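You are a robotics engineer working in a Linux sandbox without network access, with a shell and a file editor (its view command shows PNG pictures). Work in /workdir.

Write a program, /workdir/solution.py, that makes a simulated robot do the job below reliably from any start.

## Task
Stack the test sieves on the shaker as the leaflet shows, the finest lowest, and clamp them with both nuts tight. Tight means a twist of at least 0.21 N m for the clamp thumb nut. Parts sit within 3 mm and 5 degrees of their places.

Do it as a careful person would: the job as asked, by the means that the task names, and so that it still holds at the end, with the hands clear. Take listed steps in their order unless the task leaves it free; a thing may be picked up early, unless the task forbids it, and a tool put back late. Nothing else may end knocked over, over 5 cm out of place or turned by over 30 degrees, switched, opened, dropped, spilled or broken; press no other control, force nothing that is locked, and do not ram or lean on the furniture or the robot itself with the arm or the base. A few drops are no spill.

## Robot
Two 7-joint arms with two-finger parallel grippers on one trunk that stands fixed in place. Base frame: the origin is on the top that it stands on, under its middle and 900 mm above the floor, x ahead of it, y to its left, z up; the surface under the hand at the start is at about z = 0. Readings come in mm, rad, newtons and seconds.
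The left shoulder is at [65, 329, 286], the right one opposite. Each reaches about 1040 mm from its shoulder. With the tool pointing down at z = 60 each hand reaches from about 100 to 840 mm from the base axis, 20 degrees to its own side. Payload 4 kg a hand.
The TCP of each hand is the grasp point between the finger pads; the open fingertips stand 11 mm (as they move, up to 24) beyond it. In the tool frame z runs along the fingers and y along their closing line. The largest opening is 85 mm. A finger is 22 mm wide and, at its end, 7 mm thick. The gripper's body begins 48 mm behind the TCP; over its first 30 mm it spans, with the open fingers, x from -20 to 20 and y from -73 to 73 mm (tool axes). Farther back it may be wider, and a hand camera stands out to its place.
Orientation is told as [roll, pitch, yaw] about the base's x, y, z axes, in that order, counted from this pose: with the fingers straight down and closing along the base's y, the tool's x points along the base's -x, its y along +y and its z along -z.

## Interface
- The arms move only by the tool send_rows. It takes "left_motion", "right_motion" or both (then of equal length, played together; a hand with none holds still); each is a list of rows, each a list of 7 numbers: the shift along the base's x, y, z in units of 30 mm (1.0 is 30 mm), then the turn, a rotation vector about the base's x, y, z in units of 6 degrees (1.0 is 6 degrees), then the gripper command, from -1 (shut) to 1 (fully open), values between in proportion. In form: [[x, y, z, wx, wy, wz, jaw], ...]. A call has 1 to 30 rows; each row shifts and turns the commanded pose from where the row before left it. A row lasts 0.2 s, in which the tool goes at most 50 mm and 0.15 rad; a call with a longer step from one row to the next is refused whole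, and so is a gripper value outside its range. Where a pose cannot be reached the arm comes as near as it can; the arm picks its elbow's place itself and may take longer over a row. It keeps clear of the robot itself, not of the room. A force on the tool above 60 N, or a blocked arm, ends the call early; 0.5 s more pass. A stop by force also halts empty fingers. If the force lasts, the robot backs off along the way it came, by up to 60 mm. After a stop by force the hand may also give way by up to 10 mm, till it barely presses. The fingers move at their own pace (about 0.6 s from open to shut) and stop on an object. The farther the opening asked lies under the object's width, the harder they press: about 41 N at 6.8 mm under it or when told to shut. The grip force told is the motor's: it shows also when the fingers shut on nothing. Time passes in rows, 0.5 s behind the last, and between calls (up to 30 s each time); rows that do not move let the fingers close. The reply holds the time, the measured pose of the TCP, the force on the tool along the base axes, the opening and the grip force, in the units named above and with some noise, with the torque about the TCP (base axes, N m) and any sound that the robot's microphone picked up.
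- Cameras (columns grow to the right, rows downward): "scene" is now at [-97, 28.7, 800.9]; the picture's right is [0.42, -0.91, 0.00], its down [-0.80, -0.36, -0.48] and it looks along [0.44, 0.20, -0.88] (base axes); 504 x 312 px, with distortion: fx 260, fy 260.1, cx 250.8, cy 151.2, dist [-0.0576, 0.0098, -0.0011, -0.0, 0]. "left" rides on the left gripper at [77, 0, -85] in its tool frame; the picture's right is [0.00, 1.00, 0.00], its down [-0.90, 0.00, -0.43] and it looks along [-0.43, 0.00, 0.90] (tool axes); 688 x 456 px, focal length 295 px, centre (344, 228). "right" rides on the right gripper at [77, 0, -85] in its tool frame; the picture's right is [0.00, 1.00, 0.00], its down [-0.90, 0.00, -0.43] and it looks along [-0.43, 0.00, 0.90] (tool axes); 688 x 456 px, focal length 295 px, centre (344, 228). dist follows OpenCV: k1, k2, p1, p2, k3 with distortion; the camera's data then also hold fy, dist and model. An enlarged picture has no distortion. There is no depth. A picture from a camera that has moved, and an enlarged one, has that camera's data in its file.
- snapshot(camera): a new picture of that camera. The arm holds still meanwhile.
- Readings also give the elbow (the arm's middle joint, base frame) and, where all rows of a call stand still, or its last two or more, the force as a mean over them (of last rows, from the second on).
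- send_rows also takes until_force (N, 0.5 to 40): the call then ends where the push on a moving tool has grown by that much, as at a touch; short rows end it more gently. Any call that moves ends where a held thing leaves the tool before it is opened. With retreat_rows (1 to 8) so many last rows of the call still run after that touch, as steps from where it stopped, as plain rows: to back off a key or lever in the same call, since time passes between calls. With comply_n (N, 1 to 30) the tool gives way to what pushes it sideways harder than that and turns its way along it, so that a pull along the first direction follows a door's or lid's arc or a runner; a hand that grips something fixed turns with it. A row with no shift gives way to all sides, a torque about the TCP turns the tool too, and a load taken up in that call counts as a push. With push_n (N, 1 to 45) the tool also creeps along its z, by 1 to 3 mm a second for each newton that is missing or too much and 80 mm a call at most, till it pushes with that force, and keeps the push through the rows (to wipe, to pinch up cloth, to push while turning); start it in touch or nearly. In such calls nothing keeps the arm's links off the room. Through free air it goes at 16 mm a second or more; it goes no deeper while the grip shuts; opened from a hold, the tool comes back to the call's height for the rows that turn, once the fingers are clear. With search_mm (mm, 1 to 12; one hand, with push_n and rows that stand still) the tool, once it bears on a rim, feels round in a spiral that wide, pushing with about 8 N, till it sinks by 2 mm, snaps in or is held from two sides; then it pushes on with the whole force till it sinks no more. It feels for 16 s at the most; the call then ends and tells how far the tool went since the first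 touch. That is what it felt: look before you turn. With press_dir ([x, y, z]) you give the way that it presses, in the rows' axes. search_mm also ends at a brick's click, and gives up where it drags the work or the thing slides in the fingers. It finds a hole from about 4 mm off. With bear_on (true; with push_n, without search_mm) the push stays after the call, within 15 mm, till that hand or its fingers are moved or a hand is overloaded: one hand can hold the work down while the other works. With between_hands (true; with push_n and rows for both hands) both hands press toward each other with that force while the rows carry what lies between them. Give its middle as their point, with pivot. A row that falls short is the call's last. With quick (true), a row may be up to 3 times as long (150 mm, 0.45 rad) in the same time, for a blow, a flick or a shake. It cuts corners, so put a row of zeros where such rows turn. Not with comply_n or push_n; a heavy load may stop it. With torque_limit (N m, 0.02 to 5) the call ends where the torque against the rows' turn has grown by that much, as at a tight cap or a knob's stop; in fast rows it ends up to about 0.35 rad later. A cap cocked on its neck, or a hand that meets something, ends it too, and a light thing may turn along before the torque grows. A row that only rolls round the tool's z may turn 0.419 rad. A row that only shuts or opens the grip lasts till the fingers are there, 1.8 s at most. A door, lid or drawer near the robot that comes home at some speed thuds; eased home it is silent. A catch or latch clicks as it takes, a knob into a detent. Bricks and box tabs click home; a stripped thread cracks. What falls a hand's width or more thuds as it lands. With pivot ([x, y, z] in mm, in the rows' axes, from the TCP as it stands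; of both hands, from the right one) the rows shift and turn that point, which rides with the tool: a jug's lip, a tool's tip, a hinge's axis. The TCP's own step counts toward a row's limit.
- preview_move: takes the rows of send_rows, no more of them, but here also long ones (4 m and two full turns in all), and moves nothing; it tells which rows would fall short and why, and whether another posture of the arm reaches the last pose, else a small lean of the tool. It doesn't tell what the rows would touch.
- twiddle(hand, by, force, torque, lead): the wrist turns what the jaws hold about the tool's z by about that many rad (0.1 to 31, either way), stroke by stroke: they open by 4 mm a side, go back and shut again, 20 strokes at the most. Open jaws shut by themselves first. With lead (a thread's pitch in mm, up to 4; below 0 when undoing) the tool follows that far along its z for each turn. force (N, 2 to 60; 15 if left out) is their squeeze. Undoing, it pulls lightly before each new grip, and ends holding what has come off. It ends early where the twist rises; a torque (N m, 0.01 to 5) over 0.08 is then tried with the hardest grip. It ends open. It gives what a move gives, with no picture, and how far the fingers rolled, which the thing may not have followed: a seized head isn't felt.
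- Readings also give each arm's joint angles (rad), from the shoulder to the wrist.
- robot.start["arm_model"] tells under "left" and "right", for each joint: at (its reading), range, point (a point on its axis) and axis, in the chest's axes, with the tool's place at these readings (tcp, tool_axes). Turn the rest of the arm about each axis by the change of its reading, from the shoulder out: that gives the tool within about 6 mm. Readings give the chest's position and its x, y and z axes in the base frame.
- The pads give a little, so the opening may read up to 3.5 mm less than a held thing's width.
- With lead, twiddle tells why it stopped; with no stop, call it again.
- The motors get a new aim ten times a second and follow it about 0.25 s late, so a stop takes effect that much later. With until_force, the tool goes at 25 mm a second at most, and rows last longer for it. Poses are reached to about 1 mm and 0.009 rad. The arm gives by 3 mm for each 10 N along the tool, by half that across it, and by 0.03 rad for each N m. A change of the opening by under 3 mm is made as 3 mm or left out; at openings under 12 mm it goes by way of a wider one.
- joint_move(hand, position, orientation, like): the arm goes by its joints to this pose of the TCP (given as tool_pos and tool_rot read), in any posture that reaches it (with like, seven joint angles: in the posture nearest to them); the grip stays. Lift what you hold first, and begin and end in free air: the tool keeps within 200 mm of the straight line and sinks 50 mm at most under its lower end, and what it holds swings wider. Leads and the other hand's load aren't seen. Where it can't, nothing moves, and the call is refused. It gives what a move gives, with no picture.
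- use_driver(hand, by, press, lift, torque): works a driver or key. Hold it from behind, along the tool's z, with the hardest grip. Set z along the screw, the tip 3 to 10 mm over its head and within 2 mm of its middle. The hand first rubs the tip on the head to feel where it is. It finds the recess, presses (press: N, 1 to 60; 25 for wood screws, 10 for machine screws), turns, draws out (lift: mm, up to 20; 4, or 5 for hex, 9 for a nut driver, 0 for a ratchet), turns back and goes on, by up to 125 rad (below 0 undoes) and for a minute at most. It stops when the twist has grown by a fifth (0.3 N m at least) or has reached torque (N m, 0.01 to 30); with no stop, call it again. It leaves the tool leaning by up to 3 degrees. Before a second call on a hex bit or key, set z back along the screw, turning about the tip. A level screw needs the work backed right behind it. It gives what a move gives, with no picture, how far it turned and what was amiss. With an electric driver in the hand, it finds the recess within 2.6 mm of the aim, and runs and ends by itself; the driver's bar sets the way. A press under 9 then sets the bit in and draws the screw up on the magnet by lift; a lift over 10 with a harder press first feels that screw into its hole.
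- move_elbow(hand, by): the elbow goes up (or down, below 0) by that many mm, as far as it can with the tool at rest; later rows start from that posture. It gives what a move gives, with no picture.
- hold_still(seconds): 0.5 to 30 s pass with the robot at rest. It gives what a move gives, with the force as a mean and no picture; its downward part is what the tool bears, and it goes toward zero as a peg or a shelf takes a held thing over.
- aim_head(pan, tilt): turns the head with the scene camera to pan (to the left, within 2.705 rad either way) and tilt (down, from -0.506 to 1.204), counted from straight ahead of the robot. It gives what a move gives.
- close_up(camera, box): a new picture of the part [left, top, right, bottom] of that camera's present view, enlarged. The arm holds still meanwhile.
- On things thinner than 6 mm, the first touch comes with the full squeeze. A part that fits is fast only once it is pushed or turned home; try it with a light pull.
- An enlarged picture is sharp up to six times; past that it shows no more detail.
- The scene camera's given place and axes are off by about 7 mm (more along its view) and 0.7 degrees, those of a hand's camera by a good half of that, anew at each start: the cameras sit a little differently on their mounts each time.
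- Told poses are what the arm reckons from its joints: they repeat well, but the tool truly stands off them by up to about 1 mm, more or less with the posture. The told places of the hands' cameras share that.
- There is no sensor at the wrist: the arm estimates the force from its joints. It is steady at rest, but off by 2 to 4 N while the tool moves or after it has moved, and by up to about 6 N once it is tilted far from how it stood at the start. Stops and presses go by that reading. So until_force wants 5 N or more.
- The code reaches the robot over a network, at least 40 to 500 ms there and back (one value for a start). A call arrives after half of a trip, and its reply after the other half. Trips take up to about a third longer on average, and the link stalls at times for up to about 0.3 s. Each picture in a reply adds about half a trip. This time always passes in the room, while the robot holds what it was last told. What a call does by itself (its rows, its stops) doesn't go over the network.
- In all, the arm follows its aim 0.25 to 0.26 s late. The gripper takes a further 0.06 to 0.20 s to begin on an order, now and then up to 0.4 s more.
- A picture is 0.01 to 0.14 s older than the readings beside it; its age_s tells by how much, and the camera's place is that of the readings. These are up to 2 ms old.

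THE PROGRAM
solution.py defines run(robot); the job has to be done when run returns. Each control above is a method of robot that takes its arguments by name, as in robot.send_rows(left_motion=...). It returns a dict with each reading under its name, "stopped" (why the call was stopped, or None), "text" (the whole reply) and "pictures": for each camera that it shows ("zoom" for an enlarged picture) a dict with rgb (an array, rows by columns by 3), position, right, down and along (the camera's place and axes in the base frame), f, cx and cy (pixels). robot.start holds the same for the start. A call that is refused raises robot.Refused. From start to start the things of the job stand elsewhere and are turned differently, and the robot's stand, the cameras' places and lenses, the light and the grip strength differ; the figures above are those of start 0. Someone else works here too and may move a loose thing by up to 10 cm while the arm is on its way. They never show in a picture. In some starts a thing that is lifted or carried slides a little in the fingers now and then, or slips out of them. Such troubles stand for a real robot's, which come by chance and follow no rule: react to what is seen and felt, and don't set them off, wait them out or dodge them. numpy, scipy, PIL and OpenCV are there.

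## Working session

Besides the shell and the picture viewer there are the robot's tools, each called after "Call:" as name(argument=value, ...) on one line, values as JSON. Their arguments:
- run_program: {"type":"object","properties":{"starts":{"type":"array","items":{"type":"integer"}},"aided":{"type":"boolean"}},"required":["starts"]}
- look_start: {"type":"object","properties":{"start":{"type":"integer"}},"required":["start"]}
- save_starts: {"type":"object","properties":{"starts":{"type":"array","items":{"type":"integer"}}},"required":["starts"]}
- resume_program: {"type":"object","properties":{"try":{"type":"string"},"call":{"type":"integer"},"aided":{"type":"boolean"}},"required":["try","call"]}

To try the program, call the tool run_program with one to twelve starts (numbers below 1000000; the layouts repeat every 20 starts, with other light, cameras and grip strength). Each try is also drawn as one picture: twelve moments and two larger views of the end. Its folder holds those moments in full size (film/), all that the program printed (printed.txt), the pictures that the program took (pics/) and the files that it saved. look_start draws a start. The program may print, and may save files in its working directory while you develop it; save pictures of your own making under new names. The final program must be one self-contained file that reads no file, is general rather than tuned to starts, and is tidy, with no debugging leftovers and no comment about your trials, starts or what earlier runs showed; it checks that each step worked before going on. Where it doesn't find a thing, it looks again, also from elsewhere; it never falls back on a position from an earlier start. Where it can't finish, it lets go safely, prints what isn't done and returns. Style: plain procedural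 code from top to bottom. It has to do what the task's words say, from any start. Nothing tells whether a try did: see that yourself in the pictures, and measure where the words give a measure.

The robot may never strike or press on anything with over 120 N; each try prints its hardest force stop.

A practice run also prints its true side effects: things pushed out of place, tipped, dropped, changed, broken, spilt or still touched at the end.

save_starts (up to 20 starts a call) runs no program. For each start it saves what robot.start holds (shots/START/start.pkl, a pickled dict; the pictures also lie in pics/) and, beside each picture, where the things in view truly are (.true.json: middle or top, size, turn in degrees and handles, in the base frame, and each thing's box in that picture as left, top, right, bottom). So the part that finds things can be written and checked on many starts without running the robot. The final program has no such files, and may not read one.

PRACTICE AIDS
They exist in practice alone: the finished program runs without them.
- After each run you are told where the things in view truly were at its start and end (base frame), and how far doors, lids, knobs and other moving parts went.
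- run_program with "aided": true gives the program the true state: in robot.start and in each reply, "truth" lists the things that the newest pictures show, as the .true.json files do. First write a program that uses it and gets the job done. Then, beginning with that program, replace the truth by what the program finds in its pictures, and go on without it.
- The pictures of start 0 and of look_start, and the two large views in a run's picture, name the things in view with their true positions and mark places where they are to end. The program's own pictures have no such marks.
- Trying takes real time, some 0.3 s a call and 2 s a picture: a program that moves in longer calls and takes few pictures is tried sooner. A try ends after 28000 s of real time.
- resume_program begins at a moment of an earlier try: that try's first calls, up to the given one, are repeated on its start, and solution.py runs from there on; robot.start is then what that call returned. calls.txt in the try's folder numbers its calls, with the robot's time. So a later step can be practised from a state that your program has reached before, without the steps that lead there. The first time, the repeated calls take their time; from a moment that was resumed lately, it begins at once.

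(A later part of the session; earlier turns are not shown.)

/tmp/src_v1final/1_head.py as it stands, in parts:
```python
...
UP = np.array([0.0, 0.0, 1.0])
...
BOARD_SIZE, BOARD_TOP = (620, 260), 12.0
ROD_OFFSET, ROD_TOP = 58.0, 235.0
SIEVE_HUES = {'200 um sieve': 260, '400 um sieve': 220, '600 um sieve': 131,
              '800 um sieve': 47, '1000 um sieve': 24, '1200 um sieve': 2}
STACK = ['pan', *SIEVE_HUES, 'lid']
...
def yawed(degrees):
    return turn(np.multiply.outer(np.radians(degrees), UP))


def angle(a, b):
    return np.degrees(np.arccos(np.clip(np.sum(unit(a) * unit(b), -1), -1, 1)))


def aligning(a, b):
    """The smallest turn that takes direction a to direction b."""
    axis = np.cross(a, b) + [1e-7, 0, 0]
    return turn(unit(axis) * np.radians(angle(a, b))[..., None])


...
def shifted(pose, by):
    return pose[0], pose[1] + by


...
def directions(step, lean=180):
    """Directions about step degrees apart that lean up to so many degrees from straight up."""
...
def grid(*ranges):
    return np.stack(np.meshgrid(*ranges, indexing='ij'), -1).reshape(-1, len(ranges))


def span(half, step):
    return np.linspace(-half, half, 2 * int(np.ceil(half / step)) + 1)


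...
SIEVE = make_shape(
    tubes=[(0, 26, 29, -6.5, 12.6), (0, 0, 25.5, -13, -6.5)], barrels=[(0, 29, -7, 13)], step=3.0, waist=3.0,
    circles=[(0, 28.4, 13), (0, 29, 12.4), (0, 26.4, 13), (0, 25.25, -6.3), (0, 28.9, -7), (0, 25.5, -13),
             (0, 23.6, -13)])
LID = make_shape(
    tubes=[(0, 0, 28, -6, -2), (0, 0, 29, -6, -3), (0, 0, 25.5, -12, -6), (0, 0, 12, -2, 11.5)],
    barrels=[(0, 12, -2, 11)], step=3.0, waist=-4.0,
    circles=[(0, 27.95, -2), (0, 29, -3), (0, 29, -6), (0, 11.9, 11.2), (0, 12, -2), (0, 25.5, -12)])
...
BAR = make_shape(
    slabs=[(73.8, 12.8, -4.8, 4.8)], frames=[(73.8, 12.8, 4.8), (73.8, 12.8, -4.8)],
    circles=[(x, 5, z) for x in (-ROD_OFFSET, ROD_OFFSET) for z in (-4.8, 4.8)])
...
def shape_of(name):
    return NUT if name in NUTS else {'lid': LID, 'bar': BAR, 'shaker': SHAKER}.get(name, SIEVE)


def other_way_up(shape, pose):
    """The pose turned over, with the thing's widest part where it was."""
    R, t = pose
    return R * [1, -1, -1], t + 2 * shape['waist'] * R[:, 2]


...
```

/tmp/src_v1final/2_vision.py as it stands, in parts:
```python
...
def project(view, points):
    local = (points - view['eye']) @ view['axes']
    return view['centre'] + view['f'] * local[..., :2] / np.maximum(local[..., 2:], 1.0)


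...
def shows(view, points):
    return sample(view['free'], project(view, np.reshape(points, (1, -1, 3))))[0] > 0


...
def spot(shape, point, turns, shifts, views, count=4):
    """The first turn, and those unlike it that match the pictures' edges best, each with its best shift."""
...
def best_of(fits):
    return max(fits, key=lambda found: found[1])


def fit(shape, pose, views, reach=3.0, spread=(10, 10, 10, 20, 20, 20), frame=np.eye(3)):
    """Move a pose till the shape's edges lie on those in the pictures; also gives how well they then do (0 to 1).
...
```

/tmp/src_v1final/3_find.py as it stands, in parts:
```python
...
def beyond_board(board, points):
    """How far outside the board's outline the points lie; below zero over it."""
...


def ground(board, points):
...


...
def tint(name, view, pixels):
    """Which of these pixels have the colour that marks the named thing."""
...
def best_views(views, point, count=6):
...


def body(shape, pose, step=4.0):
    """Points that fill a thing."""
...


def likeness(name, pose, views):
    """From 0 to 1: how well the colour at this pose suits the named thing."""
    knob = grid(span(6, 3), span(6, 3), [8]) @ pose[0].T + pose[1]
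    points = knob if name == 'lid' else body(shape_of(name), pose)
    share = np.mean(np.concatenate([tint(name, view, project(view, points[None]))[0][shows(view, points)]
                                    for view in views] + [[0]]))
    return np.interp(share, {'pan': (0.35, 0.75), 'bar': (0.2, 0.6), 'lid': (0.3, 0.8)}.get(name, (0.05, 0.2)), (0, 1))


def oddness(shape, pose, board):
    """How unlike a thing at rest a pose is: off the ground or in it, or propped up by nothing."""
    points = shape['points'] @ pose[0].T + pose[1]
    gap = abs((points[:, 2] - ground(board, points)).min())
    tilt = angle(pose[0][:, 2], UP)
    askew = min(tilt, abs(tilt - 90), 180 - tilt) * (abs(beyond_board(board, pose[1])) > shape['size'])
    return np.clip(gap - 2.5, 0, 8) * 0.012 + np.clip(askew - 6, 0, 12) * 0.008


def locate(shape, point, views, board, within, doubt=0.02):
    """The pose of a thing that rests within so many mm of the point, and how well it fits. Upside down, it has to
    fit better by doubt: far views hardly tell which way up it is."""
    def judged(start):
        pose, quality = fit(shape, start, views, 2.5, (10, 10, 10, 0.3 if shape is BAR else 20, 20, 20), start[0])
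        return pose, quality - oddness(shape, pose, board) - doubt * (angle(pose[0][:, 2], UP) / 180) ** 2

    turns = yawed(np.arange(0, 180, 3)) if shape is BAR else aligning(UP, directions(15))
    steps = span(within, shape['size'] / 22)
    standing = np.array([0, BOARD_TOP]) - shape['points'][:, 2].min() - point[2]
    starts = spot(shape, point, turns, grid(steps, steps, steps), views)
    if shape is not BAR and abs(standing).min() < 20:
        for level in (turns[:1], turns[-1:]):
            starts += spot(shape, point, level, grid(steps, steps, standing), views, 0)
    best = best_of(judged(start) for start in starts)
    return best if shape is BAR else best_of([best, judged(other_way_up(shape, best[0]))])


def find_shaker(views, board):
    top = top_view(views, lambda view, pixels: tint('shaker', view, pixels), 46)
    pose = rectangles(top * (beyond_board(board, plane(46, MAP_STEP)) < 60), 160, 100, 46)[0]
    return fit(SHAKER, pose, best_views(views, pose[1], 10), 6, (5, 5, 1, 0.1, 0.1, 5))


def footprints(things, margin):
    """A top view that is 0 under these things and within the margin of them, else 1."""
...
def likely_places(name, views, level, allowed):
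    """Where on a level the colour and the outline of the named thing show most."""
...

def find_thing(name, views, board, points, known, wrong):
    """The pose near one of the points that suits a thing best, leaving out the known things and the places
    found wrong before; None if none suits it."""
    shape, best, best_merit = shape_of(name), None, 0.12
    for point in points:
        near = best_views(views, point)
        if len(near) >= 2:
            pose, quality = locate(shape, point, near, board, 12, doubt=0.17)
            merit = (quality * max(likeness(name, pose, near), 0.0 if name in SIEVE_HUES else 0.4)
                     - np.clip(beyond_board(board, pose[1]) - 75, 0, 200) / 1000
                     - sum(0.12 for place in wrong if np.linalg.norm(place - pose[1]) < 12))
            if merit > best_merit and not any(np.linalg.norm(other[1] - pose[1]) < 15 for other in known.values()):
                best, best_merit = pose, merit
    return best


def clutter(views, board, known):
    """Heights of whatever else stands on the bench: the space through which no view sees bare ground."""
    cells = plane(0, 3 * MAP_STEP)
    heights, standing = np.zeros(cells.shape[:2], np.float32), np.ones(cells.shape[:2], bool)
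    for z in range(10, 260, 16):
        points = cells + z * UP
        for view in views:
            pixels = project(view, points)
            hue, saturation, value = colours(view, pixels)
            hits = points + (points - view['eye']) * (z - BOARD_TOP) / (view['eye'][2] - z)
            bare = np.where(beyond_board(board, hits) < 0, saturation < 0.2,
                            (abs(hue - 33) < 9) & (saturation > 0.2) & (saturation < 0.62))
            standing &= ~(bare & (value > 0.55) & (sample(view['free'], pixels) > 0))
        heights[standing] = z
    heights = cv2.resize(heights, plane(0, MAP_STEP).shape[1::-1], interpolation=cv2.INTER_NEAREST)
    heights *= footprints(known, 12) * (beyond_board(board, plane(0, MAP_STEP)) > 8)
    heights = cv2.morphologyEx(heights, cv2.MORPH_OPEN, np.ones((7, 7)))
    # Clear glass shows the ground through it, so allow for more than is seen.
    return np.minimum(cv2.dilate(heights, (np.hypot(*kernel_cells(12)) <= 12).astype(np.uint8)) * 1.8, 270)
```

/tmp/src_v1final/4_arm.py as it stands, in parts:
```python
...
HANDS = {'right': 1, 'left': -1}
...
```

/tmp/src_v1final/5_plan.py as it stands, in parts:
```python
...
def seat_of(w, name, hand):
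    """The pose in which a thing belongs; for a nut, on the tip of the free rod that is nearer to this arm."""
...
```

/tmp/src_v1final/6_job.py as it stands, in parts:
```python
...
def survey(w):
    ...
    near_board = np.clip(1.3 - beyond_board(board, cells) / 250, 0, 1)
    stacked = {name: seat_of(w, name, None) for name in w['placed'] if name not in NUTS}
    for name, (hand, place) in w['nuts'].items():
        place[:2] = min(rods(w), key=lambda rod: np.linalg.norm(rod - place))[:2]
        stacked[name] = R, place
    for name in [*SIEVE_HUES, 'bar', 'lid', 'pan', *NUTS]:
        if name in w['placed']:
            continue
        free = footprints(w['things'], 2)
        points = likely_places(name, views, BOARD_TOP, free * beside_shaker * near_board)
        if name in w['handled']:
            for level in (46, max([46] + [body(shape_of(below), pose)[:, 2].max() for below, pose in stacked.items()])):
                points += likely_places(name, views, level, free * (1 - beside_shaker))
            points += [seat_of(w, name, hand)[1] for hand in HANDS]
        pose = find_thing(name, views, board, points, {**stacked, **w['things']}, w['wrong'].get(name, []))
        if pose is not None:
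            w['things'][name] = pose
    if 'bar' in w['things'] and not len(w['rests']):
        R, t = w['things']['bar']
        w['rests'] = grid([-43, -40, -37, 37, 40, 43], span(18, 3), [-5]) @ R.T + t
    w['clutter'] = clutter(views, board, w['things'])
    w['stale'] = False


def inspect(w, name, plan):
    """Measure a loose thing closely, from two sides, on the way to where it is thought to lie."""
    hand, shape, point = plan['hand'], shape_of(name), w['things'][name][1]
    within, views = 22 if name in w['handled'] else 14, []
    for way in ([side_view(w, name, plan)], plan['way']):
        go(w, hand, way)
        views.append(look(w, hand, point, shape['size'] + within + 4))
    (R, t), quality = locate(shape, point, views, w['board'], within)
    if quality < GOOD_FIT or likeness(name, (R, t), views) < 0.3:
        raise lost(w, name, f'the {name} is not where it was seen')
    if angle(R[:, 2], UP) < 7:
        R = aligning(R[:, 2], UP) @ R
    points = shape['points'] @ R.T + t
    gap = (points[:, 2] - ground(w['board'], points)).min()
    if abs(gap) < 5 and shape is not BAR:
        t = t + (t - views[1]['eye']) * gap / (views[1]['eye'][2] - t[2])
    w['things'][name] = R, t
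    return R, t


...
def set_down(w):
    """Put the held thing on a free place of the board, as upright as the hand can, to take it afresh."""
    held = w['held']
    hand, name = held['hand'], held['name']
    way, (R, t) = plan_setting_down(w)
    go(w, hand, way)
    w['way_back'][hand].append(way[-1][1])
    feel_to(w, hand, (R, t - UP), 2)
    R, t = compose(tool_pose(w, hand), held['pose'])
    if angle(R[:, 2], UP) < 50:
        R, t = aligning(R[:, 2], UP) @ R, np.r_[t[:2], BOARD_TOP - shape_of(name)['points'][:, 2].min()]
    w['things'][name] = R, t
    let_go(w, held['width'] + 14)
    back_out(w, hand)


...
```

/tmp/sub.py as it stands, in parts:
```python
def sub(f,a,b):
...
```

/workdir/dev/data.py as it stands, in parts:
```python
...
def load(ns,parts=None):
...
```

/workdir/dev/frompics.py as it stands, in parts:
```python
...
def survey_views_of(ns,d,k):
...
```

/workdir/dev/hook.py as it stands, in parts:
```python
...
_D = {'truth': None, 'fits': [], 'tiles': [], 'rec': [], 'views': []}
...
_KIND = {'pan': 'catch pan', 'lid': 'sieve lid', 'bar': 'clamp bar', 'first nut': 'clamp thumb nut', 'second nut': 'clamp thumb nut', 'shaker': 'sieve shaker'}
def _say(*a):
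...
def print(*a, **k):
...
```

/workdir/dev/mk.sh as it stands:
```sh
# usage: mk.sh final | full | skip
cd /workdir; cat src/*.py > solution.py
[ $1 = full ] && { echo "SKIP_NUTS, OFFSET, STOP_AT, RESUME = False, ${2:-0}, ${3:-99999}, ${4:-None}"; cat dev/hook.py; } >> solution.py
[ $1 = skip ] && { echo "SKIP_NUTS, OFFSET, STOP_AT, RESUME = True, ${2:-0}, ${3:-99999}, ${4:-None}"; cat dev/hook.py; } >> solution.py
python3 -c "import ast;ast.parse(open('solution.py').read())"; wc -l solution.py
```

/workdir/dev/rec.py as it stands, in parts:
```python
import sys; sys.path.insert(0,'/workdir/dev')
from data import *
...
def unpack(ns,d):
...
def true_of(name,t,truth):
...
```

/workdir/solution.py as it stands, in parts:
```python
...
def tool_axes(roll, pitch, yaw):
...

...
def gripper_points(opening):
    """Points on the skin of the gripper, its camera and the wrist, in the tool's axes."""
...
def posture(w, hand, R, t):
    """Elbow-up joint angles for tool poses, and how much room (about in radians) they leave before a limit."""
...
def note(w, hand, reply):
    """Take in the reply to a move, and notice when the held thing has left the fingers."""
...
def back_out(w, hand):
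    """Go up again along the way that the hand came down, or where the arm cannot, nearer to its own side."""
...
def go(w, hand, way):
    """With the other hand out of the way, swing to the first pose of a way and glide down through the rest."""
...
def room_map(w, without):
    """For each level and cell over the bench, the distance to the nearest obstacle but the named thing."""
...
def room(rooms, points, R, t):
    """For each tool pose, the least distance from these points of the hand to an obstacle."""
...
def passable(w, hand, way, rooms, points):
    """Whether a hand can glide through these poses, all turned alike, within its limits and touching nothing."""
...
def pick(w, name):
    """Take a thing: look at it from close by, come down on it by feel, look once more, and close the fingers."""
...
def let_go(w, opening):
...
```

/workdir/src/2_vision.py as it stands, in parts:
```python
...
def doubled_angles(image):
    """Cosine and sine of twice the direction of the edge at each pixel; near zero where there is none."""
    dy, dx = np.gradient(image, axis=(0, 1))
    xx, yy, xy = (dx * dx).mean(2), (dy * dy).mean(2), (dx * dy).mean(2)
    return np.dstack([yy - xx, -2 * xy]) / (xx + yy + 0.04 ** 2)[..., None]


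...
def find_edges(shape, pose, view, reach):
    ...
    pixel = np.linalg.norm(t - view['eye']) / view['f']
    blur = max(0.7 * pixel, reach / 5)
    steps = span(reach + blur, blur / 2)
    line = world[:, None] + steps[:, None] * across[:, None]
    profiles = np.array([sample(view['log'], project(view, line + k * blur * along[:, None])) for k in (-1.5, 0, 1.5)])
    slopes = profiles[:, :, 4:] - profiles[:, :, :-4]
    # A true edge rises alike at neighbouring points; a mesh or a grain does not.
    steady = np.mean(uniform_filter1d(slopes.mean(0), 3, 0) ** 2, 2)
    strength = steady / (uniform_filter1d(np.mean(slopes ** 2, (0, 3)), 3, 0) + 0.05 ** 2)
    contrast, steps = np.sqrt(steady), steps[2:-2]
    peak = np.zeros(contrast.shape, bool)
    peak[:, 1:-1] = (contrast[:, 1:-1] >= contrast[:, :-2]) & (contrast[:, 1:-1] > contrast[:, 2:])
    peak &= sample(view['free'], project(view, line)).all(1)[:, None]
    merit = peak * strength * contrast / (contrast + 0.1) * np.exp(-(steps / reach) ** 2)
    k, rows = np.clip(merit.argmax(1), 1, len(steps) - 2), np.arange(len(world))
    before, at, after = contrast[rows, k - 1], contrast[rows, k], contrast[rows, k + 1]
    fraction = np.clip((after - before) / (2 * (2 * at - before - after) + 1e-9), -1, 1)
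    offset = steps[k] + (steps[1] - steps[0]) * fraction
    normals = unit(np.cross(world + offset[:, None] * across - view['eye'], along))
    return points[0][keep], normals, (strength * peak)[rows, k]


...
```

View /tmp/m.png

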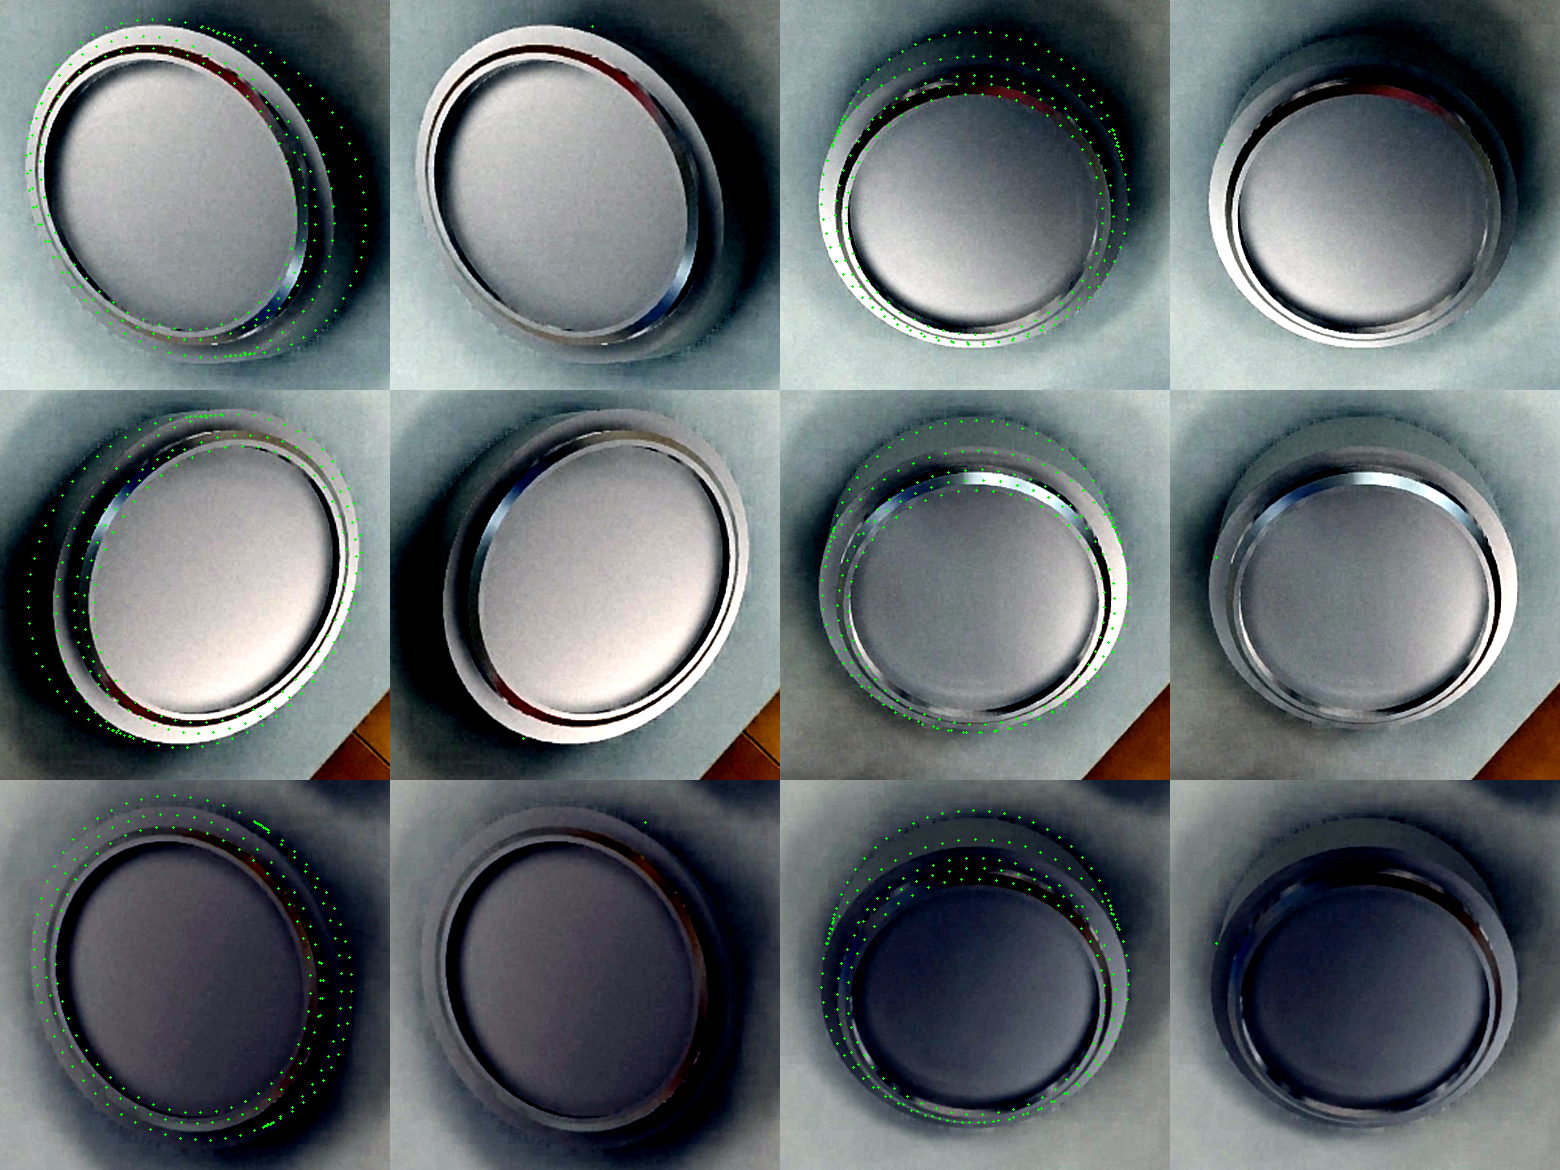

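```bash
cd /workdir; cat > dev/mkset.py <<'P'
# gathers close looks with truth into /tmp/set.pkl
import sys; sys.path.insert(0,'/workdir/dev')
from rec import *
out=[]; rng=np.random.default_rng(0)
for f in sorted(glob.glob('runs/0[2-9][0-9]_*/rec.pkl')+glob.glob('runs/01[68]_*/rec.pkl')):
    try: D=pickle.load(open(f,'rb'))
    except Exception as e: print(f,e); continue
    for i,r in enumerate(D['rec']):
        if r['fn']=='inspect' and len(r['views'])==2 and 'tool' in r['views'][0]:
            n=r['name']; p=r['w']['things'][n][1]; T=true_of(n,p,r['views'][1]['truth'])
            there=T is not None and np.linalg.norm(p-T['centre'])<20
            if there and T.get('tilt',0)<10 and rng.random()>{'pan':0.6,'lid':0.5}.get(n,0.1): continue
            out.append({'id':f[5:-8]+'#%d'%i,'name':n,'p':p,'T':T if there else None,'views':r['views'],'board':r['w']['board'],'handled':n in r['w']['handled']})
pickle.dump(out,open('/tmp/set.pkl','wb'))
import collections
print(collections.Counter((o['name'].split()[-1],None if not o['T'] else int(round(o['T'].get('tilt',0)/45)*45)) for o in out))
P
python3 dev/mkset.py
cat > /tmp/c.py <<'P'
import sys; sys.path.insert(0,'/workdir/dev')
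from rec import *
S=[s for s in pickle.load(open('/tmp/set.pkl','rb')) if s['name']=='pan' and s['T'] and s['T'].get('tilt',0)>10]
for fl,fa in ((0.05,0.04),(0.03,0.025),(0.02,0.015)):
    ns={}
    for f in sorted(glob.glob('src/*.py')): exec(open(f).read().replace('+ 0.05 ** 2','+ %f ** 2'%fl).replace('+ 0.04 ** 2','+ %f ** 2'%fa).replace('contrast + 0.1)','contrast + %f)'%(2*fl)),ns)
    globals().update(ns); print(fl)
    for s in S:
        V=[unpack(ns,v) for v in s['views']]; T=s['T']
        pose,q=locate(SIEVE,s['p'],V,s['board'],22)
        msg=''
        if T['tilt']>170:
            p2,q2=best_of(fit(SIEVE,(np.diag([1.,-1,-1]),np.array(T['centre'])+b),V,1.5) for b in grid([-1,1],[-1,1],[0])); msg='| from truth %s %.0f q %.2f'%(p2[1]-T['centre'],angle(p2[0][:,2],UP),q2)
        print(' ',s['id'],T['tilt'],pose[1]-T['centre'],'%.0f q %.2f'%(angle(pose[0][:,2],UP),q),msg)
P
OMP_NUM_THREADS=1 python3 /tmp/c.py
```

```text
Counter({('sieve', 0): 21, ('pan', 0): 20, ('nut', 180): 11, ('sieve', 45): 10, ('lid', 0): 10, ('pan', None): 9, ('pan', 180): 8, ('nut', 45): 5, ('nut', 0): 5, ('nut', 90): 5, ('bar', 0): 3, ('sieve', None): 2, ('pan', 45): 2, ('pan', 90): 2, ('sieve', 90): 1})
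0.05
  024_start79#0 27 [-0.56 -0.83 -2.1 ] 27 q 0.40 
  026_start503#20 25 [-0.46  1.4  -0.15] 25 q 0.49 
  026_start503#23 180 [-2.2   3.5   3.78] 173 q 0.19 | from truth [ 0.95  0.49 -2.54] 179 q 0.33
  026_start503#24 180 [ 0.28  0.63 -0.42] 178 q 0.35 | from truth [ 0.5   0.54 -1.18] 179 q 0.38
  026_start503#26 180 [ 0.24 -0.23  0.18] 179 q 0.35 | from truth [ 0.24 -0.21  0.22] 179 q 0.36
  026_start503#28 180 [-1.    2.91  2.71] 177 q 0.26 | from truth [ 0.31  0.85 -1.97] 180 q 0.39
  026_start503#30 180 [-0.06  1.16 -2.73] 175 q 0.32 | from truth [-0.21  0.61 -0.49] 176 q 0.38
  026_start510#11 90 [0.43 1.55 0.31] 89 q 0.37 
  026_start510#13 90 [-0.4   0.82 -0.83] 91 q 0.33 
  026_start510#16 180 [ 1.41 -0.22  0.93] 176 q 0.26 | from truth [ 1.49 -0.14 -1.85] 179 q 0.33
  026_start510#17 180 [ -1.13   2.34 -10.13] 179 q 0.08 | from truth [-0.22  1.72 -1.63] 179 q 0.28
  026_start510#18 180 [-3.08  2.56 -0.15] 173 q 0.16 | from truth [ 0.38  1.7  -2.25] 179 q 0.36
0.03
  024_start79#0 27 [-0.58 -0.74 -1.9 ] 27 q 0.42 
  026_start503#20 25 [-0.5   1.41 -0.16] 24 q 0.54 
  026_start503#23 180 [-3.35  4.1   2.26] 1 q 0.21 | from truth [ 0.87  0.58 -0.14] 178 q 0.37
  026_start503#24 180 [-2.3   3.8   0.07] 4 q 0.29 | from truth [ 0.49  0.54 -1.31] 179 q 0.44
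  026_start503#26 180 [ 0.25 -0.2   0.26] 179 q 0.42 | from truth [ 0.23 -0.22  0.2 ] 179 q 0.45
  026_start503#28 180 [-0.73  2.81 -0.98] 178 q 0.30 | from truth [ 0.31  0.87 -1.91] 180 q 0.46
  026_start503#30 180 [0.63 0.17 2.05] 177 q 0.40 | from truth [-0.21  0.61 -0.47] 176 q 0.45
  026_start510#11 90 [2.77 5.78 0.24] 89 q 0.37 
  026_start510#13 90 [-0.4   0.82 -0.83] 91 q 0.34 
  026_start510#16 180 [ 1.37 -0.42  1.06] 176 q 0.32 | from truth [ 1.36 -0.26 -1.65] 179 q 0.39
  026_start510#17 180 [ -1.16   2.31 -10.12] 178 q 0.14 | from truth [-0.4   1.73 -1.23] 179 q 0.36
  026_start510#18 180 [-2.98  3.44 -1.32] 179 q 0.18 | from truth [ 0.37  1.73 -2.27] 178 q 0.43
0.02
  024_start79#0 27 [-0.59 -0.67 -1.74] 27 q 0.43 
  026_start503#20 25 [-0.52  1.43 -0.1 ] 24 q 0.54 
  026_start503#23 180 [  2.11   0.25 -10.05] 177 q 0.23 | from truth [ 0.88  0.56 -0.19] 178 q 0.41
  026_start503#24 180 [-2.13  3.81  2.34] 179 q 0.28 | from truth [ 0.53  0.56 -1.23] 179 q 0.47
  026_start503#26 180 [ 0.41  0.14 -4.44] 1 q 0.37 | from truth [ 0.18 -0.27  0.04] 179 q 0.48
  026_start503#28 180 [-1.68  3.91  3.29] 176 q 0.29 | from truth [ 0.31  0.89 -1.87] 180 q 0.51
  026_start503#30 180 [ 0.27  0.92 -2.33] 6 q 0.33 | from truth [-0.26  0.65 -0.43] 176 q 0.48
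  026_start510#11 90 [0.38 1.5  0.37] 89 q 0.44 
  026_start510#13 90 [-0.37  0.8  -0.86] 91 q 0.35 
  026_start510#16 180 [ 3.29  0.75 -4.17] 175 q 0.28 | from truth [ 1.38 -0.26 -1.6 ] 179 q 0.44
  026_start510#17 180 [3.41 1.99 0.15] 1 q 0.23 | from truth [-0.16  1.78 -1.36] 178 q 0.42
  026_start510#18 180 [-3.09  3.92 -2.32] 179 q 0.21 | from truth [ 0.33  1.74 -2.24] 178 q 0.48
```

```bash
cd /workdir; cat > /tmp/e.py <<'P'
import sys; sys.path.insert(0,'/tmp')
from sub import sub
s=open('/workdir/src/3_find.py').read()
a=s.index('def likeness'); b=s.index('def find_shaker')
new='''def likeness(name, pose, views):
    """From 0 to 1: how well the colour at this pose suits the named thing."""
    R, t = pose
    points, tinted = body(shape_of(name), pose), [[0]]
    for view in views:
        mark = name
        if name == 'lid':
            # From above the lid shows its black knob, from below only bare steel.
            mark, half, z = ('lid', 6, 8) if angle(view['eye'] - t, R[:, 2]) < 100 else ('pan', 15, -12)
            points = grid(span(half, half / 2), span(half, half / 2), [z]) @ R.T + t
        tinted.append(tint(mark, view, project(view, points[None]))[0][shows(view, points)])
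    shares = {'pan': (0.35, 0.75), 'bar': (0.2, 0.6), 'lid': (0.3, 0.8)}.get(name, (0.05, 0.2))
    return np.interp(np.mean(np.concatenate(tinted)), shares, (0, 1))


def clearance(shape, pose, board):
    """How high over the ground the lowest point of a thing is."""
    points = shape['points'] @ pose[0].T + pose[1]
    return (points[:, 2] - ground(board, points)).min()


def levelled(pose, within):
    """The pose made level, either way up, if it is so within that many degrees."""
    R, t = pose
    upright = UP * np.sign(R[2, 2])
    return (aligning(R[:, 2], upright) @ R, t) if angle(R[:, 2], upright) < within else pose


def oddness(shape, pose, board):
    """How unlike a thing at rest a pose is: off the ground or in it, or propped up by nothing."""
    tilt = angle(pose[0][:, 2], UP)
    askew = min(abs(tilt - rest) for rest in ((0, PROPPED_LID_TILT, 180) if shape is LID else (0, 90, 180)))
    askew *= abs(beyond_board(board, pose[1])) > shape['size']
    return np.clip(abs(clearance(shape, pose, board)) - 2.5, 0, 8) * 0.012 + np.clip(askew - 6, 0, 12) * 0.008


def locate(name, point, views, board, within, doubt=0.02, rounds=0):
    """The pose of a thing that rests within so many mm of the point, and how well it fits. Upside down, it has to
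    fit better by doubt: far views hardly tell which way up it is. Rings that lie close together may be taken for
    each other, so a poor fit is begun anew from the places round it, for so many rounds."""
    shape = shape_of(name)

    def judged(start, reach=2.5):
        pose, quality = fit(shape, start, views, reach, (10, 10, 10, 0.3 if shape is BAR else 20, 20, 20), start[0])
        if shape is LID:
            quality *= max(likeness(name, pose, views), 0.5)
        return pose, quality - oddness(shape, pose, board) - doubt * (angle(pose[0][:, 2], UP) / 180) ** 2

    turns = yawed(np.arange(0, 180, 3)) if shape is BAR else aligning(UP, directions(15))
    steps = span(within, shape['size'] / 22)
    standing = np.array([0, BOARD_TOP]) - shape['points'][:, 2].min() - point[2]
    starts = spot(shape, point, turns, grid(steps, steps, steps), views)
    if shape is BAR:
        return best_of(judged(start) for start in starts)
    if abs(standing).min() < 20:
        for level in (turns[:1], turns[-1:]):
            starts += spot(shape, point, level, grid(steps, steps, standing), views, 0)
    best = best_of(judged(start) for start in starts)
    best = best_of([best, judged(other_way_up(shape, best[0]))])
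    for _ in range(rounds):
        if best[1] < 0.4:
            poses = [levelled(pose, 12) for pose in (best[0], other_way_up(shape, best[0]))]
            starts = [shifted(pose, by - clearance(shape, pose, board) * UP)
                      for pose in poses for by in grid([-2.5, 0, 2.5], [-2.5, 0, 2.5], [0])]
            best = best_of([best] + [judged(start, 1.5) for start in starts])
    return best


'''
open('/workdir/src/3_find.py','w').write(s[:a]+new+s[b:])
sub('1_head.py',"ROD_OFFSET, ROD_TOP = 58.0, 235.0\n","ROD_OFFSET, ROD_TOP = 58.0, 235.0\nPROPPED_LID_TILT = 141.0  # Degrees from upright, when it rests on the edges of its knob and its rim.\n")
sub('3_find.py',"locate(shape, point, near, board, 12, doubt=0.17)","locate(name, point, near, board, 12, doubt)")
sub('3_find.py',"def find_thing(name, views, board, points, known, wrong):","def find_thing(name, views, board, points, known, wrong, doubt):")
sub('3_find.py',"    shape, best, best_merit = shape_of(name), None, 0.12\n","    best, best_merit = None, 0.12\n")
sub('6_job.py',"locate(shape, point, views, w['board'], within)","locate(name, point, views, w['board'], within, rounds=2)")
P
python3 /tmp/e.py
cat > dev/tloc.py <<'P'
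# usage: tloc.py part parts filter
import sys; sys.path.insert(0,'/workdir/dev')
from rec import *
ns={}; load(ns); globals().update(ns)
k,n=int(sys.argv[1]),int(sys.argv[2]); flt=eval('lambda name,tilt,id:'+sys.argv[3])
S=[s for s in pickle.load(open('/tmp/set.pkl','rb')) if flt(s['name'],s['T'].get('tilt',0) if s['T'] else -1,s['id'])][k::n]
for s in S:
    V=[unpack(ns,v) for v in s['views']]; T=s['T']; t0=time.time()
    pose,q=locate(s['name'],s['p'],V,s['board'],22 if s['handled'] else 14,rounds=2); l=likeness(s['name'],pose,V); tilt=angle(pose[0][:,2],UP)
    ok=q>0.22 and l>0.3
    good=(not ok) if not T else ok and np.linalg.norm(pose[1]-T['centre'])<4.5 and abs(tilt-T.get('tilt',0))<12
    print('   ' if good else 'BAD',s['id'],s['name'],T and T.get('tilt',0),T and pose[1]-T['centre'],'%.0f q %.2f like %.2f %.1fs'%(tilt,q,l,time.time()-t0),flush=True)
P
export OMP_NUM_THREADS=1 OPENBLAS_NUM_THREADS=1; for k in 0 1; do python3 dev/tloc.py $k 2 True > /tmp/o$k.txt & done; wait; cat /tmp/o0.txt /tmp/o1.txt | sort -k2 > /tmp/o.txt; wc -l /tmp/o.txt; grep -E "BAD|pan 180|None" /tmp/o.txt
```

```text
114 /tmp/o.txt
BAD 016_start66#12 200 um sieve None None 0 q 0.64 like 1.00 0.5s
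BAD 026_start510#3 pan None None 180 q 0.25 like 1.00 2.2s
    018_start73#49 800 um sieve None None 106 q 0.37 like 0.00 1.7s
    026_start503#26 pan 180 [ 0.24 -0.23  0.18] 179 q 0.35 like 1.00 2.2s
    026_start503#24 pan 180 [ 0.28  0.63 -0.42] 178 q 0.35 like 1.00 2.4s
    026_start503#28 pan 180 [ 0.33  0.86 -1.98] 180 q 0.38 like 1.00 2.3s
    026_start510#18 pan 180 [ 0.49  1.65 -2.19] 179 q 0.33 like 1.00 2.2s
    026_start503#23 pan 180 [ 0.93  0.51 -2.55] 178 q 0.30 like 1.00 2.3s
    026_start510#16 pan 180 [ 1.49 -0.19 -1.89] 179 q 0.32 like 1.00 2.3s
    026_start503#30 pan 180 [-0.22  0.6  -0.48] 176 q 0.36 like 1.00 2.2s
    026_start510#17 pan 180 [-0.38  1.7  -1.63] 179 q 0.26 like 1.00 2.3s
    026_start503#3 pan None None 1 q 0.06 like 1.00 2.3s
    026_start510#19 pan None None 114 q 0.18 like 0.00 2.1s
    026_start510#7 pan None None 175 q 0.21 like 1.00 2.3s
    026_start503#7 pan None None 3 q 0.07 like 1.00 2.3s
    026_start503#19 pan None None 4 q 0.04 like 1.00 2.4s
    026_start503#15 pan None None 52 q 0.09 like 1.00 2.2s
    026_start510#20 pan None None 6 q 0.10 like 0.51 2.3s
    026_start503#11 pan None None 63 q 0.15 like 1.00 2.1s
```

```bash
cd /workdir; cat > /tmp/e.py <<'P'
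import sys; sys.path.insert(0,'/tmp')
from sub import sub
s=open('/workdir/src/3_find.py').read()
a=s.index('def find_thing'); b=s.index('def clutter')
new='''def find_thing(name, views, board, points, known, wrong, doubt):
    """The pose near one of the points that suits a thing best, or None if none suits it. Known things are left
    out, and places that were found wrong before come last."""
    found = [(None, 0.0)]
    for point in points:
        near = best_views(views, point)
        if len(near) >= 2:
            pose, quality = locate(name, point, near, board, 12, doubt)
            merit = (quality * max(likeness(name, pose, near), 0.0 if name in SIEVE_HUES else 0.4)
                     - np.clip(beyond_board(board, pose[1]) - 75, 0, 200) / 1000)
            if merit > 0.12 and not any(np.linalg.norm(other[1] - pose[1]) < 15 for other in known.values()):
                found.append((pose, merit * 0.5 ** sum(np.linalg.norm(place - pose[1]) < 25 for place in wrong)))
    return best_of(found)[0]


'''
open('/workdir/src/3_find.py','w').write(s[:a]+new+s[b:])
sub('6_job.py','''        free = footprints(w['things'], 2)
        points = likely_places(name, views, BOARD_TOP, free * beside_shaker * near_board)
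        if name in w['handled']:
            for level in (46, max([46] + [body(shape_of(below), pose)[:, 2].max() for below, pose in stacked.items()])):
                points += likely_places(name, views, level, free * (1 - beside_shaker))
            points += [seat_of(w, name, hand)[1] for hand in HANDS]
        pose = find_thing(name, views, board, points, {**stacked, **w['things']}, w['wrong'].get(name, []))
''','''        free, doubt = footprints(w['things'], 2), 0.17
        points = likely_places(name, views, BOARD_TOP, free * beside_shaker * near_board)
        if name in w['handled']:
            # What has been in the fingers may have fallen: onto the shaker or the stack, and any way up.
            points, doubt = [seat_of(w, name, hand)[1] for hand in HANDS], 0.02
            top = max([46] + [body(shape_of(below), pose)[:, 2].max() for below, pose in stacked.items()])
            for mark in ('lid', 'pan') if name == 'lid' else (name,):
                points += likely_places(mark, views, BOARD_TOP, free * beside_shaker * near_board)
                for level in (46, top):
                    points += likely_places(mark, views, level, free * (1 - beside_shaker))
        pose = find_thing(name, views, board, points, {**stacked, **w['things']}, w['wrong'].get(name, []), doubt)
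''')
sub('6_job.py','''    if angle(R[:, 2], UP) < 7:
        R = aligning(R[:, 2], UP) @ R
    points = shape['points'] @ R.T + t
    gap = (points[:, 2] - ground(w['board'], points)).min()
''','''    R, t = levelled((R, t), 7)
    gap = clearance(shape, (R, t), w['board'])
''')
sub('6_job.py','''        R, t = aligning(R[:, 2], UP) @ R, np.r_[t[:2], BOARD_TOP - shape_of(name)['points'][:, 2].min()]
    w['things'][name] = R, t
''','''        R, t = aligning(R[:, 2], UP) @ R, np.r_[t[:2], BOARD_TOP - shape_of(name)['points'][:, 2].min()]
    else:
        w['stale'] = True  # It may topple or roll.
    w['things'][name] = R, t
''')
P
python3 /tmp/e.py
cat > /tmp/a.py <<'P'
import sys; sys.path.insert(0,'/workdir/dev')
from frompics import *
ns={}; load(ns); globals().update(ns)
d,p,ks={'96':('runs/029_start96',[276,218,28],range(1,7)),'91':('runs/029_start91',[315,91,24],range(2,8))}[sys.argv[1]]
loc=ns['locate']; L=[]
def spy(name,point,near,*a):
    r=loc(name,point,near,*a)
    if name=='lid': L.append((round(r[1]*max(likeness(name,r[0],near),0.4),2),r[0][1].round().tolist(),round(angle(r[0][0][:,2],UP)),round(r[1],2)))
    return r
ns['locate']=spy
for k in ks:
    V,s=survey_views_of(ns,d,k); ns['look_around']=lambda w:V; L.clear()
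    w={**s,'placed':STACK[:-1],'handled':set(STACK),'nuts':{},'wrong':{},'rests':np.zeros((0,3)),'shoulder':{'left':np.array([60,330,286.]),'right':np.array([60,-330,286.])}}
    t0=time.time(); ns['survey'](w); pose=w['things'].get('lid')
    print(k,pose and (pose[1]-p,round(angle(pose[0][:,2],UP))),'%.0fs'%(time.time()-t0),len(L),sorted(L)[::-1][:5],flush=True)
P
export OMP_NUM_THREADS=1 OPENBLAS_NUM_THREADS=1; python3 /tmp/a.py 96 > /tmp/o0.txt & python3 /tmp/a.py 91 > /tmp/o1.txt; wait; cat /tmp/o0.txt /tmp/o1.txt | sed 's/np.float64//g'
```

```text
1 (array([ 2.3 ,  1.04, -1.7 ]), 135) 51s 32 [((0.34), [278.0, 219.0, 26.0], 135, (0.34)), ((0.34), [278.0, 219.0, 26.0], 135, (0.34)), ((0.19), [533.0, -88.0, 11.0], 175, (0.19)), ((0.19), [533.0, -88.0, 11.0], 175, (0.19)), ((0.17), [421.0, 401.0, 25.0], 2, (0.17))]
2 (array([ 2.2 ,  1.3 , -5.43]), 137) 45s 32 [((0.29), [278.0, 219.0, 23.0], 137, (0.29)), ((0.29), [278.0, 219.0, 23.0], 137, (0.29)), ((0.25), [415.0, 394.0, 12.0], 3, (0.25)), ((0.23), [-9.0, 1.0, 27.0], 2, (0.23)), ((0.18), [536.0, -89.0, 8.0], 178, (0.18))]
3 (array([ 2.28,  1.51, -2.82]), 136) 46s 32 [((0.31), [278.0, 220.0, 25.0], 136, (0.31)), ((0.3), [278.0, 220.0, 25.0], 135, (0.3)), ((0.19), [351.0, 29.0, 184.0], 177, (0.23)), ((0.19), [351.0, 29.0, 184.0], 177, (0.23)), ((0.18), [351.0, 29.0, 184.0], 177, (0.23))]
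4 (array([ 2.27,  0.9 , -5.32]), 137) 52s 32 [((0.3), [278.0, 219.0, 23.0], 137, (0.3)), ((0.29), [278.0, 219.0, 22.0], 137, (0.29)), ((0.27), [415.0, 394.0, 11.0], 3, (0.27)), ((0.21), [351.0, 30.0, 182.0], 173, (0.25)), ((0.21), [351.0, 30.0, 182.0], 173, (0.25))]
5 (array([ 2.13,  1.51, -5.62]), 136) 54s 32 [((0.27), [278.0, 220.0, 22.0], 136, (0.27)), ((0.27), [278.0, 220.0, 22.0], 136, (0.27)), ((0.24), [412.0, 394.0, 12.0], 4, (0.24)), ((0.18), [351.0, 29.0, 184.0], 175, (0.22)), ((0.18), [351.0, 29.0, 184.0], 175, (0.22))]
6 (array([ 2.2 ,  1.12, -2.91]), 137) 53s 32 [((0.32), [278.0, 219.0, 26.0], 135, (0.32)), ((0.32), [278.0, 219.0, 25.0], 137, (0.32)), ((0.23), [422.0, 414.0, 14.0], 6, (0.23)), ((0.18), [534.0, -87.0, 11.0], 173, (0.18)), ((0.18), [534.0, -87.0, 11.0], 173, (0.18))]
2 (array([ 1.13,  0.56, -0.16]), 175) 52s 32 [((0.43), [343.0, -19.0, 182.0], 174, (0.43)), ((0.43), [343.0, -19.0, 182.0], 174, (0.43)), ((0.41), [316.0, 92.0, 24.0], 175, (0.41)), ((0.4), [316.0, 92.0, 24.0], 175, (0.4)), ((0.33), [343.0, -20.0, 183.0], 179, (0.36))]
3 (array([ 0.66,  0.91, -0.53]), 177) 45s 32 [((0.39), [316.0, 92.0, 23.0], 177, (0.39)), ((0.37), [316.0, 92.0, 23.0], 177, (0.37)), ((0.28), [343.0, -20.0, 183.0], 178, (0.32)), ((0.28), [343.0, -20.0, 183.0], 178, (0.32)), ((0.19), [418.0, 353.0, 20.0], 14, (0.19))]
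4 (array([1.03, 0.34, 0.57]), 175) 46s 32 [((0.39), [316.0, 91.0, 25.0], 175, (0.39)), ((0.39), [316.0, 91.0, 25.0], 175, (0.39)), ((0.21), [421.0, 355.0, 19.0], 3, (0.21)), ((0.19), [343.0, -19.0, 184.0], 178, (0.24)), ((0.19), [343.0, -20.0, 183.0], 179, (0.23))]
5 (array([ 0.92,  0.88, -1.06]), 178) 56s 32 [((0.36), [316.0, 92.0, 23.0], 178, (0.36)), ((0.36), [316.0, 92.0, 23.0], 178, (0.36)), ((0.31), [343.0, -20.0, 184.0], 178, (0.32)), ((0.31), [343.0, -20.0, 184.0], 178, (0.32)), ((0.28), [343.0, -20.0, 183.0], 179, (0.32))]
6 (array([ 0.56,  0.96, -0.24]), 177) 51s 32 [((0.42), [316.0, 92.0, 24.0], 177, (0.42)), ((0.19), [419.0, 355.0, 21.0], 22, (0.19)), ((0.17), [521.0, -104.0, 15.0], 174, (0.17)), ((0.17), [521.0, -104.0, 15.0], 174, (0.17)), ((0.16), [343.0, -20.0, 183.0], 177, (0.22))]
7 (array([0.92, 0.64, 1.62]), 175) 55s 32 [((0.39), [316.0, 92.0, 26.0], 176, (0.39)), ((0.39), [316.0, 92.0, 26.0], 175, (0.39)), ((0.27), [343.0, -20.0, 184.0], 177, (0.31)), ((0.27), [343.0, -20.0, 184.0], 177, (0.31)), ((0.22), [343.0, -20.0, 184.0], 177, (0.28))]
```

```bash
cd /workdir; cat > dev/drop.py <<'P'

# ================= practice drops
_inst, _pg, _seat_of, _stl2, _run2 = install, plan_grasp, seat_of, steps_left, run
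MOST_TRIES = 30
def _drop(w, name):
    global plan_grasp
    rng = np.random.default_rng(int(w['reply']['time'] * 10))
    if name != 'bar': plan_grasp = lambda w, n, pose, now=None: _pg(w, n, other_way_up(shape_of(n), pose), now)
    try: pick(w, name)
    finally: plan_grasp = _pg
    held = w['held']; hand = held['hand']; rooms = room_map(w, name); points = gripper_points(85)
    places = grid(span(220, 20), span(50, 10), [0]) @ w['board'][0].T + w['board'][1]
    ring = np.vstack([yawed(np.arange(0, 360, 20))[:, :, 0] * r for r in (0, 20, 40)]) + 2 * UP
    free = room(rooms, ring, np.eye(3), places); places = places[free >= min(12, free.max())]
    want = rng.uniform(105, 150) if name != 'bar' else 50
    for k in range(20000):
        R = tool_axes(rng.uniform(-30, 30), rng.uniform(-88, 88), rng.uniform(0, 360))
        if abs(angle(R @ held['pose'][0][:, 2], UP) - want) > 5 + k / 300: continue
        t = places[rng.integers(len(places))] + UP * rng.uniform(150, 310) - R @ held['pose'][1]
        way = [(R, np.r_[t[:2], 345]), (R, t)]
        if posture(w, hand, R, np.array([t, way[0][1]]))[1].min() > 0.15 and room(rooms, points, R, t) > 20 and passable(w, hand, way, rooms, points): break
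    else:
        set_down(w); return
    go(w, hand, way); let_go(w, 85); note(w, hand, w['robot'].hold_still(seconds=3)); back_out(w, hand)
    w['stale'] = True; DROPS[name] -= 1; w['failed'].pop(name, 0); w['wrong'].pop(name, 0)
    _say('DEV dropped', name, 'from', t, 'tilt %.0f' % angle(R @ held['pose'][0][:, 2], UP))
def install(w, name):
    if DROPS.get(name, 0) > 0 and name in w['things'] and angle(w['things'][name][0][:, 2], UP) < 30 and _tilt(w, name) < 30: return _drop(w, name)
    return _inst(w, name)
def _tilt(w, name):
    c = [x for x in _D.get('all', []) if x['name'] == _KIND.get(name, 'test sieve') and np.linalg.norm(x['centre'] - w['things'][name][1]) < 15]
    return 0 if w['stale'] is False and _D.get('setdown') == name else c[0].get('tilt', 0) if c else 99
_sd, _sv = set_down, survey
def set_down(w):
    n = w['held']['name']; _sd(w); _D['setdown'] = n if not w['stale'] else None
    _say('DEV let go at tilt %.0f' % angle(w['things'][n][0][:, 2], UP))
def survey(w):
    _D['setdown'] = None; _sv(w); T = {}
    for v in _D['surveys'][-1]['views']:
        for x in v['truth'] or []: T[x['name'], tuple(np.round(np.array(x['centre']) / 4))] = x
    _D['all'] = list(T.values())
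    for n in w['handled'] - set(w['placed']):
        c = [x for x in _D['all'] if x['name'] == _KIND.get(n, 'test sieve')]; p = w['things'].get(n)
        if p is not None: c = sorted(c, key=lambda x: np.linalg.norm(x['centre'] - p[1]))[:1]
        _say('DEV survey', n, p and (p[1].round().tolist(), round(angle(p[0][:, 2], UP))), 'true', [(x['centre'], x.get('tilt', 0)) for x in c])
def seat_of(w, name, hand):
    R, t = _seat_of(w, name, hand)
    return (R, np.r_[t[:2], 58 + 20 * STACK.index('lid')]) if name == 'lid' else (R, t)
def steps_left(w):
    if MANUAL and not _D.get('manual'):
        _D['manual'] = True; w['placed'] += STACK[:-1]; w['handled'] |= set(STACK)
    if SHORT and 'shaker' in w and len(STACK) == 8:
        n = list(SIEVE_HUES)[int(w['shaker'][1][0] * 100) % 6]; STACK[:] = ['pan', n, 'lid']; DROPS[n] = DROPS.get('sieve', 0)
    left = _stl2(w)
    return [s for s in left if s[1] in STACK] if SHORT or MANUAL else left
def run(robot):
    if MANUAL:
        s = _pk.load(open('/workdir/shots/%d/start.pkl' % MANUAL, 'rb')); robot.start = {**s, **{k: v for k, v in robot.start.items() if k != 'pictures'}}
    _run2(robot)
P
cat > dev/mkdrop.sh <<'P'
# usage: mkdrop.sh "{'lid':2}" SHORT MANUAL [stop_at]
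cd /workdir; bash dev/mk.sh skip 0 ${4:-99999} "${5:-None}"; echo "DROPS, SHORT, MANUAL = $1, $2, $3" >> solution.py; cat dev/drop.py >> solution.py; python3 -c "import ast;ast.parse(open('solution.py').read())"
P
bash dev/mkdrop.sh "{'lid':2}" False 16 900
```

```text
1634 solution.py
```

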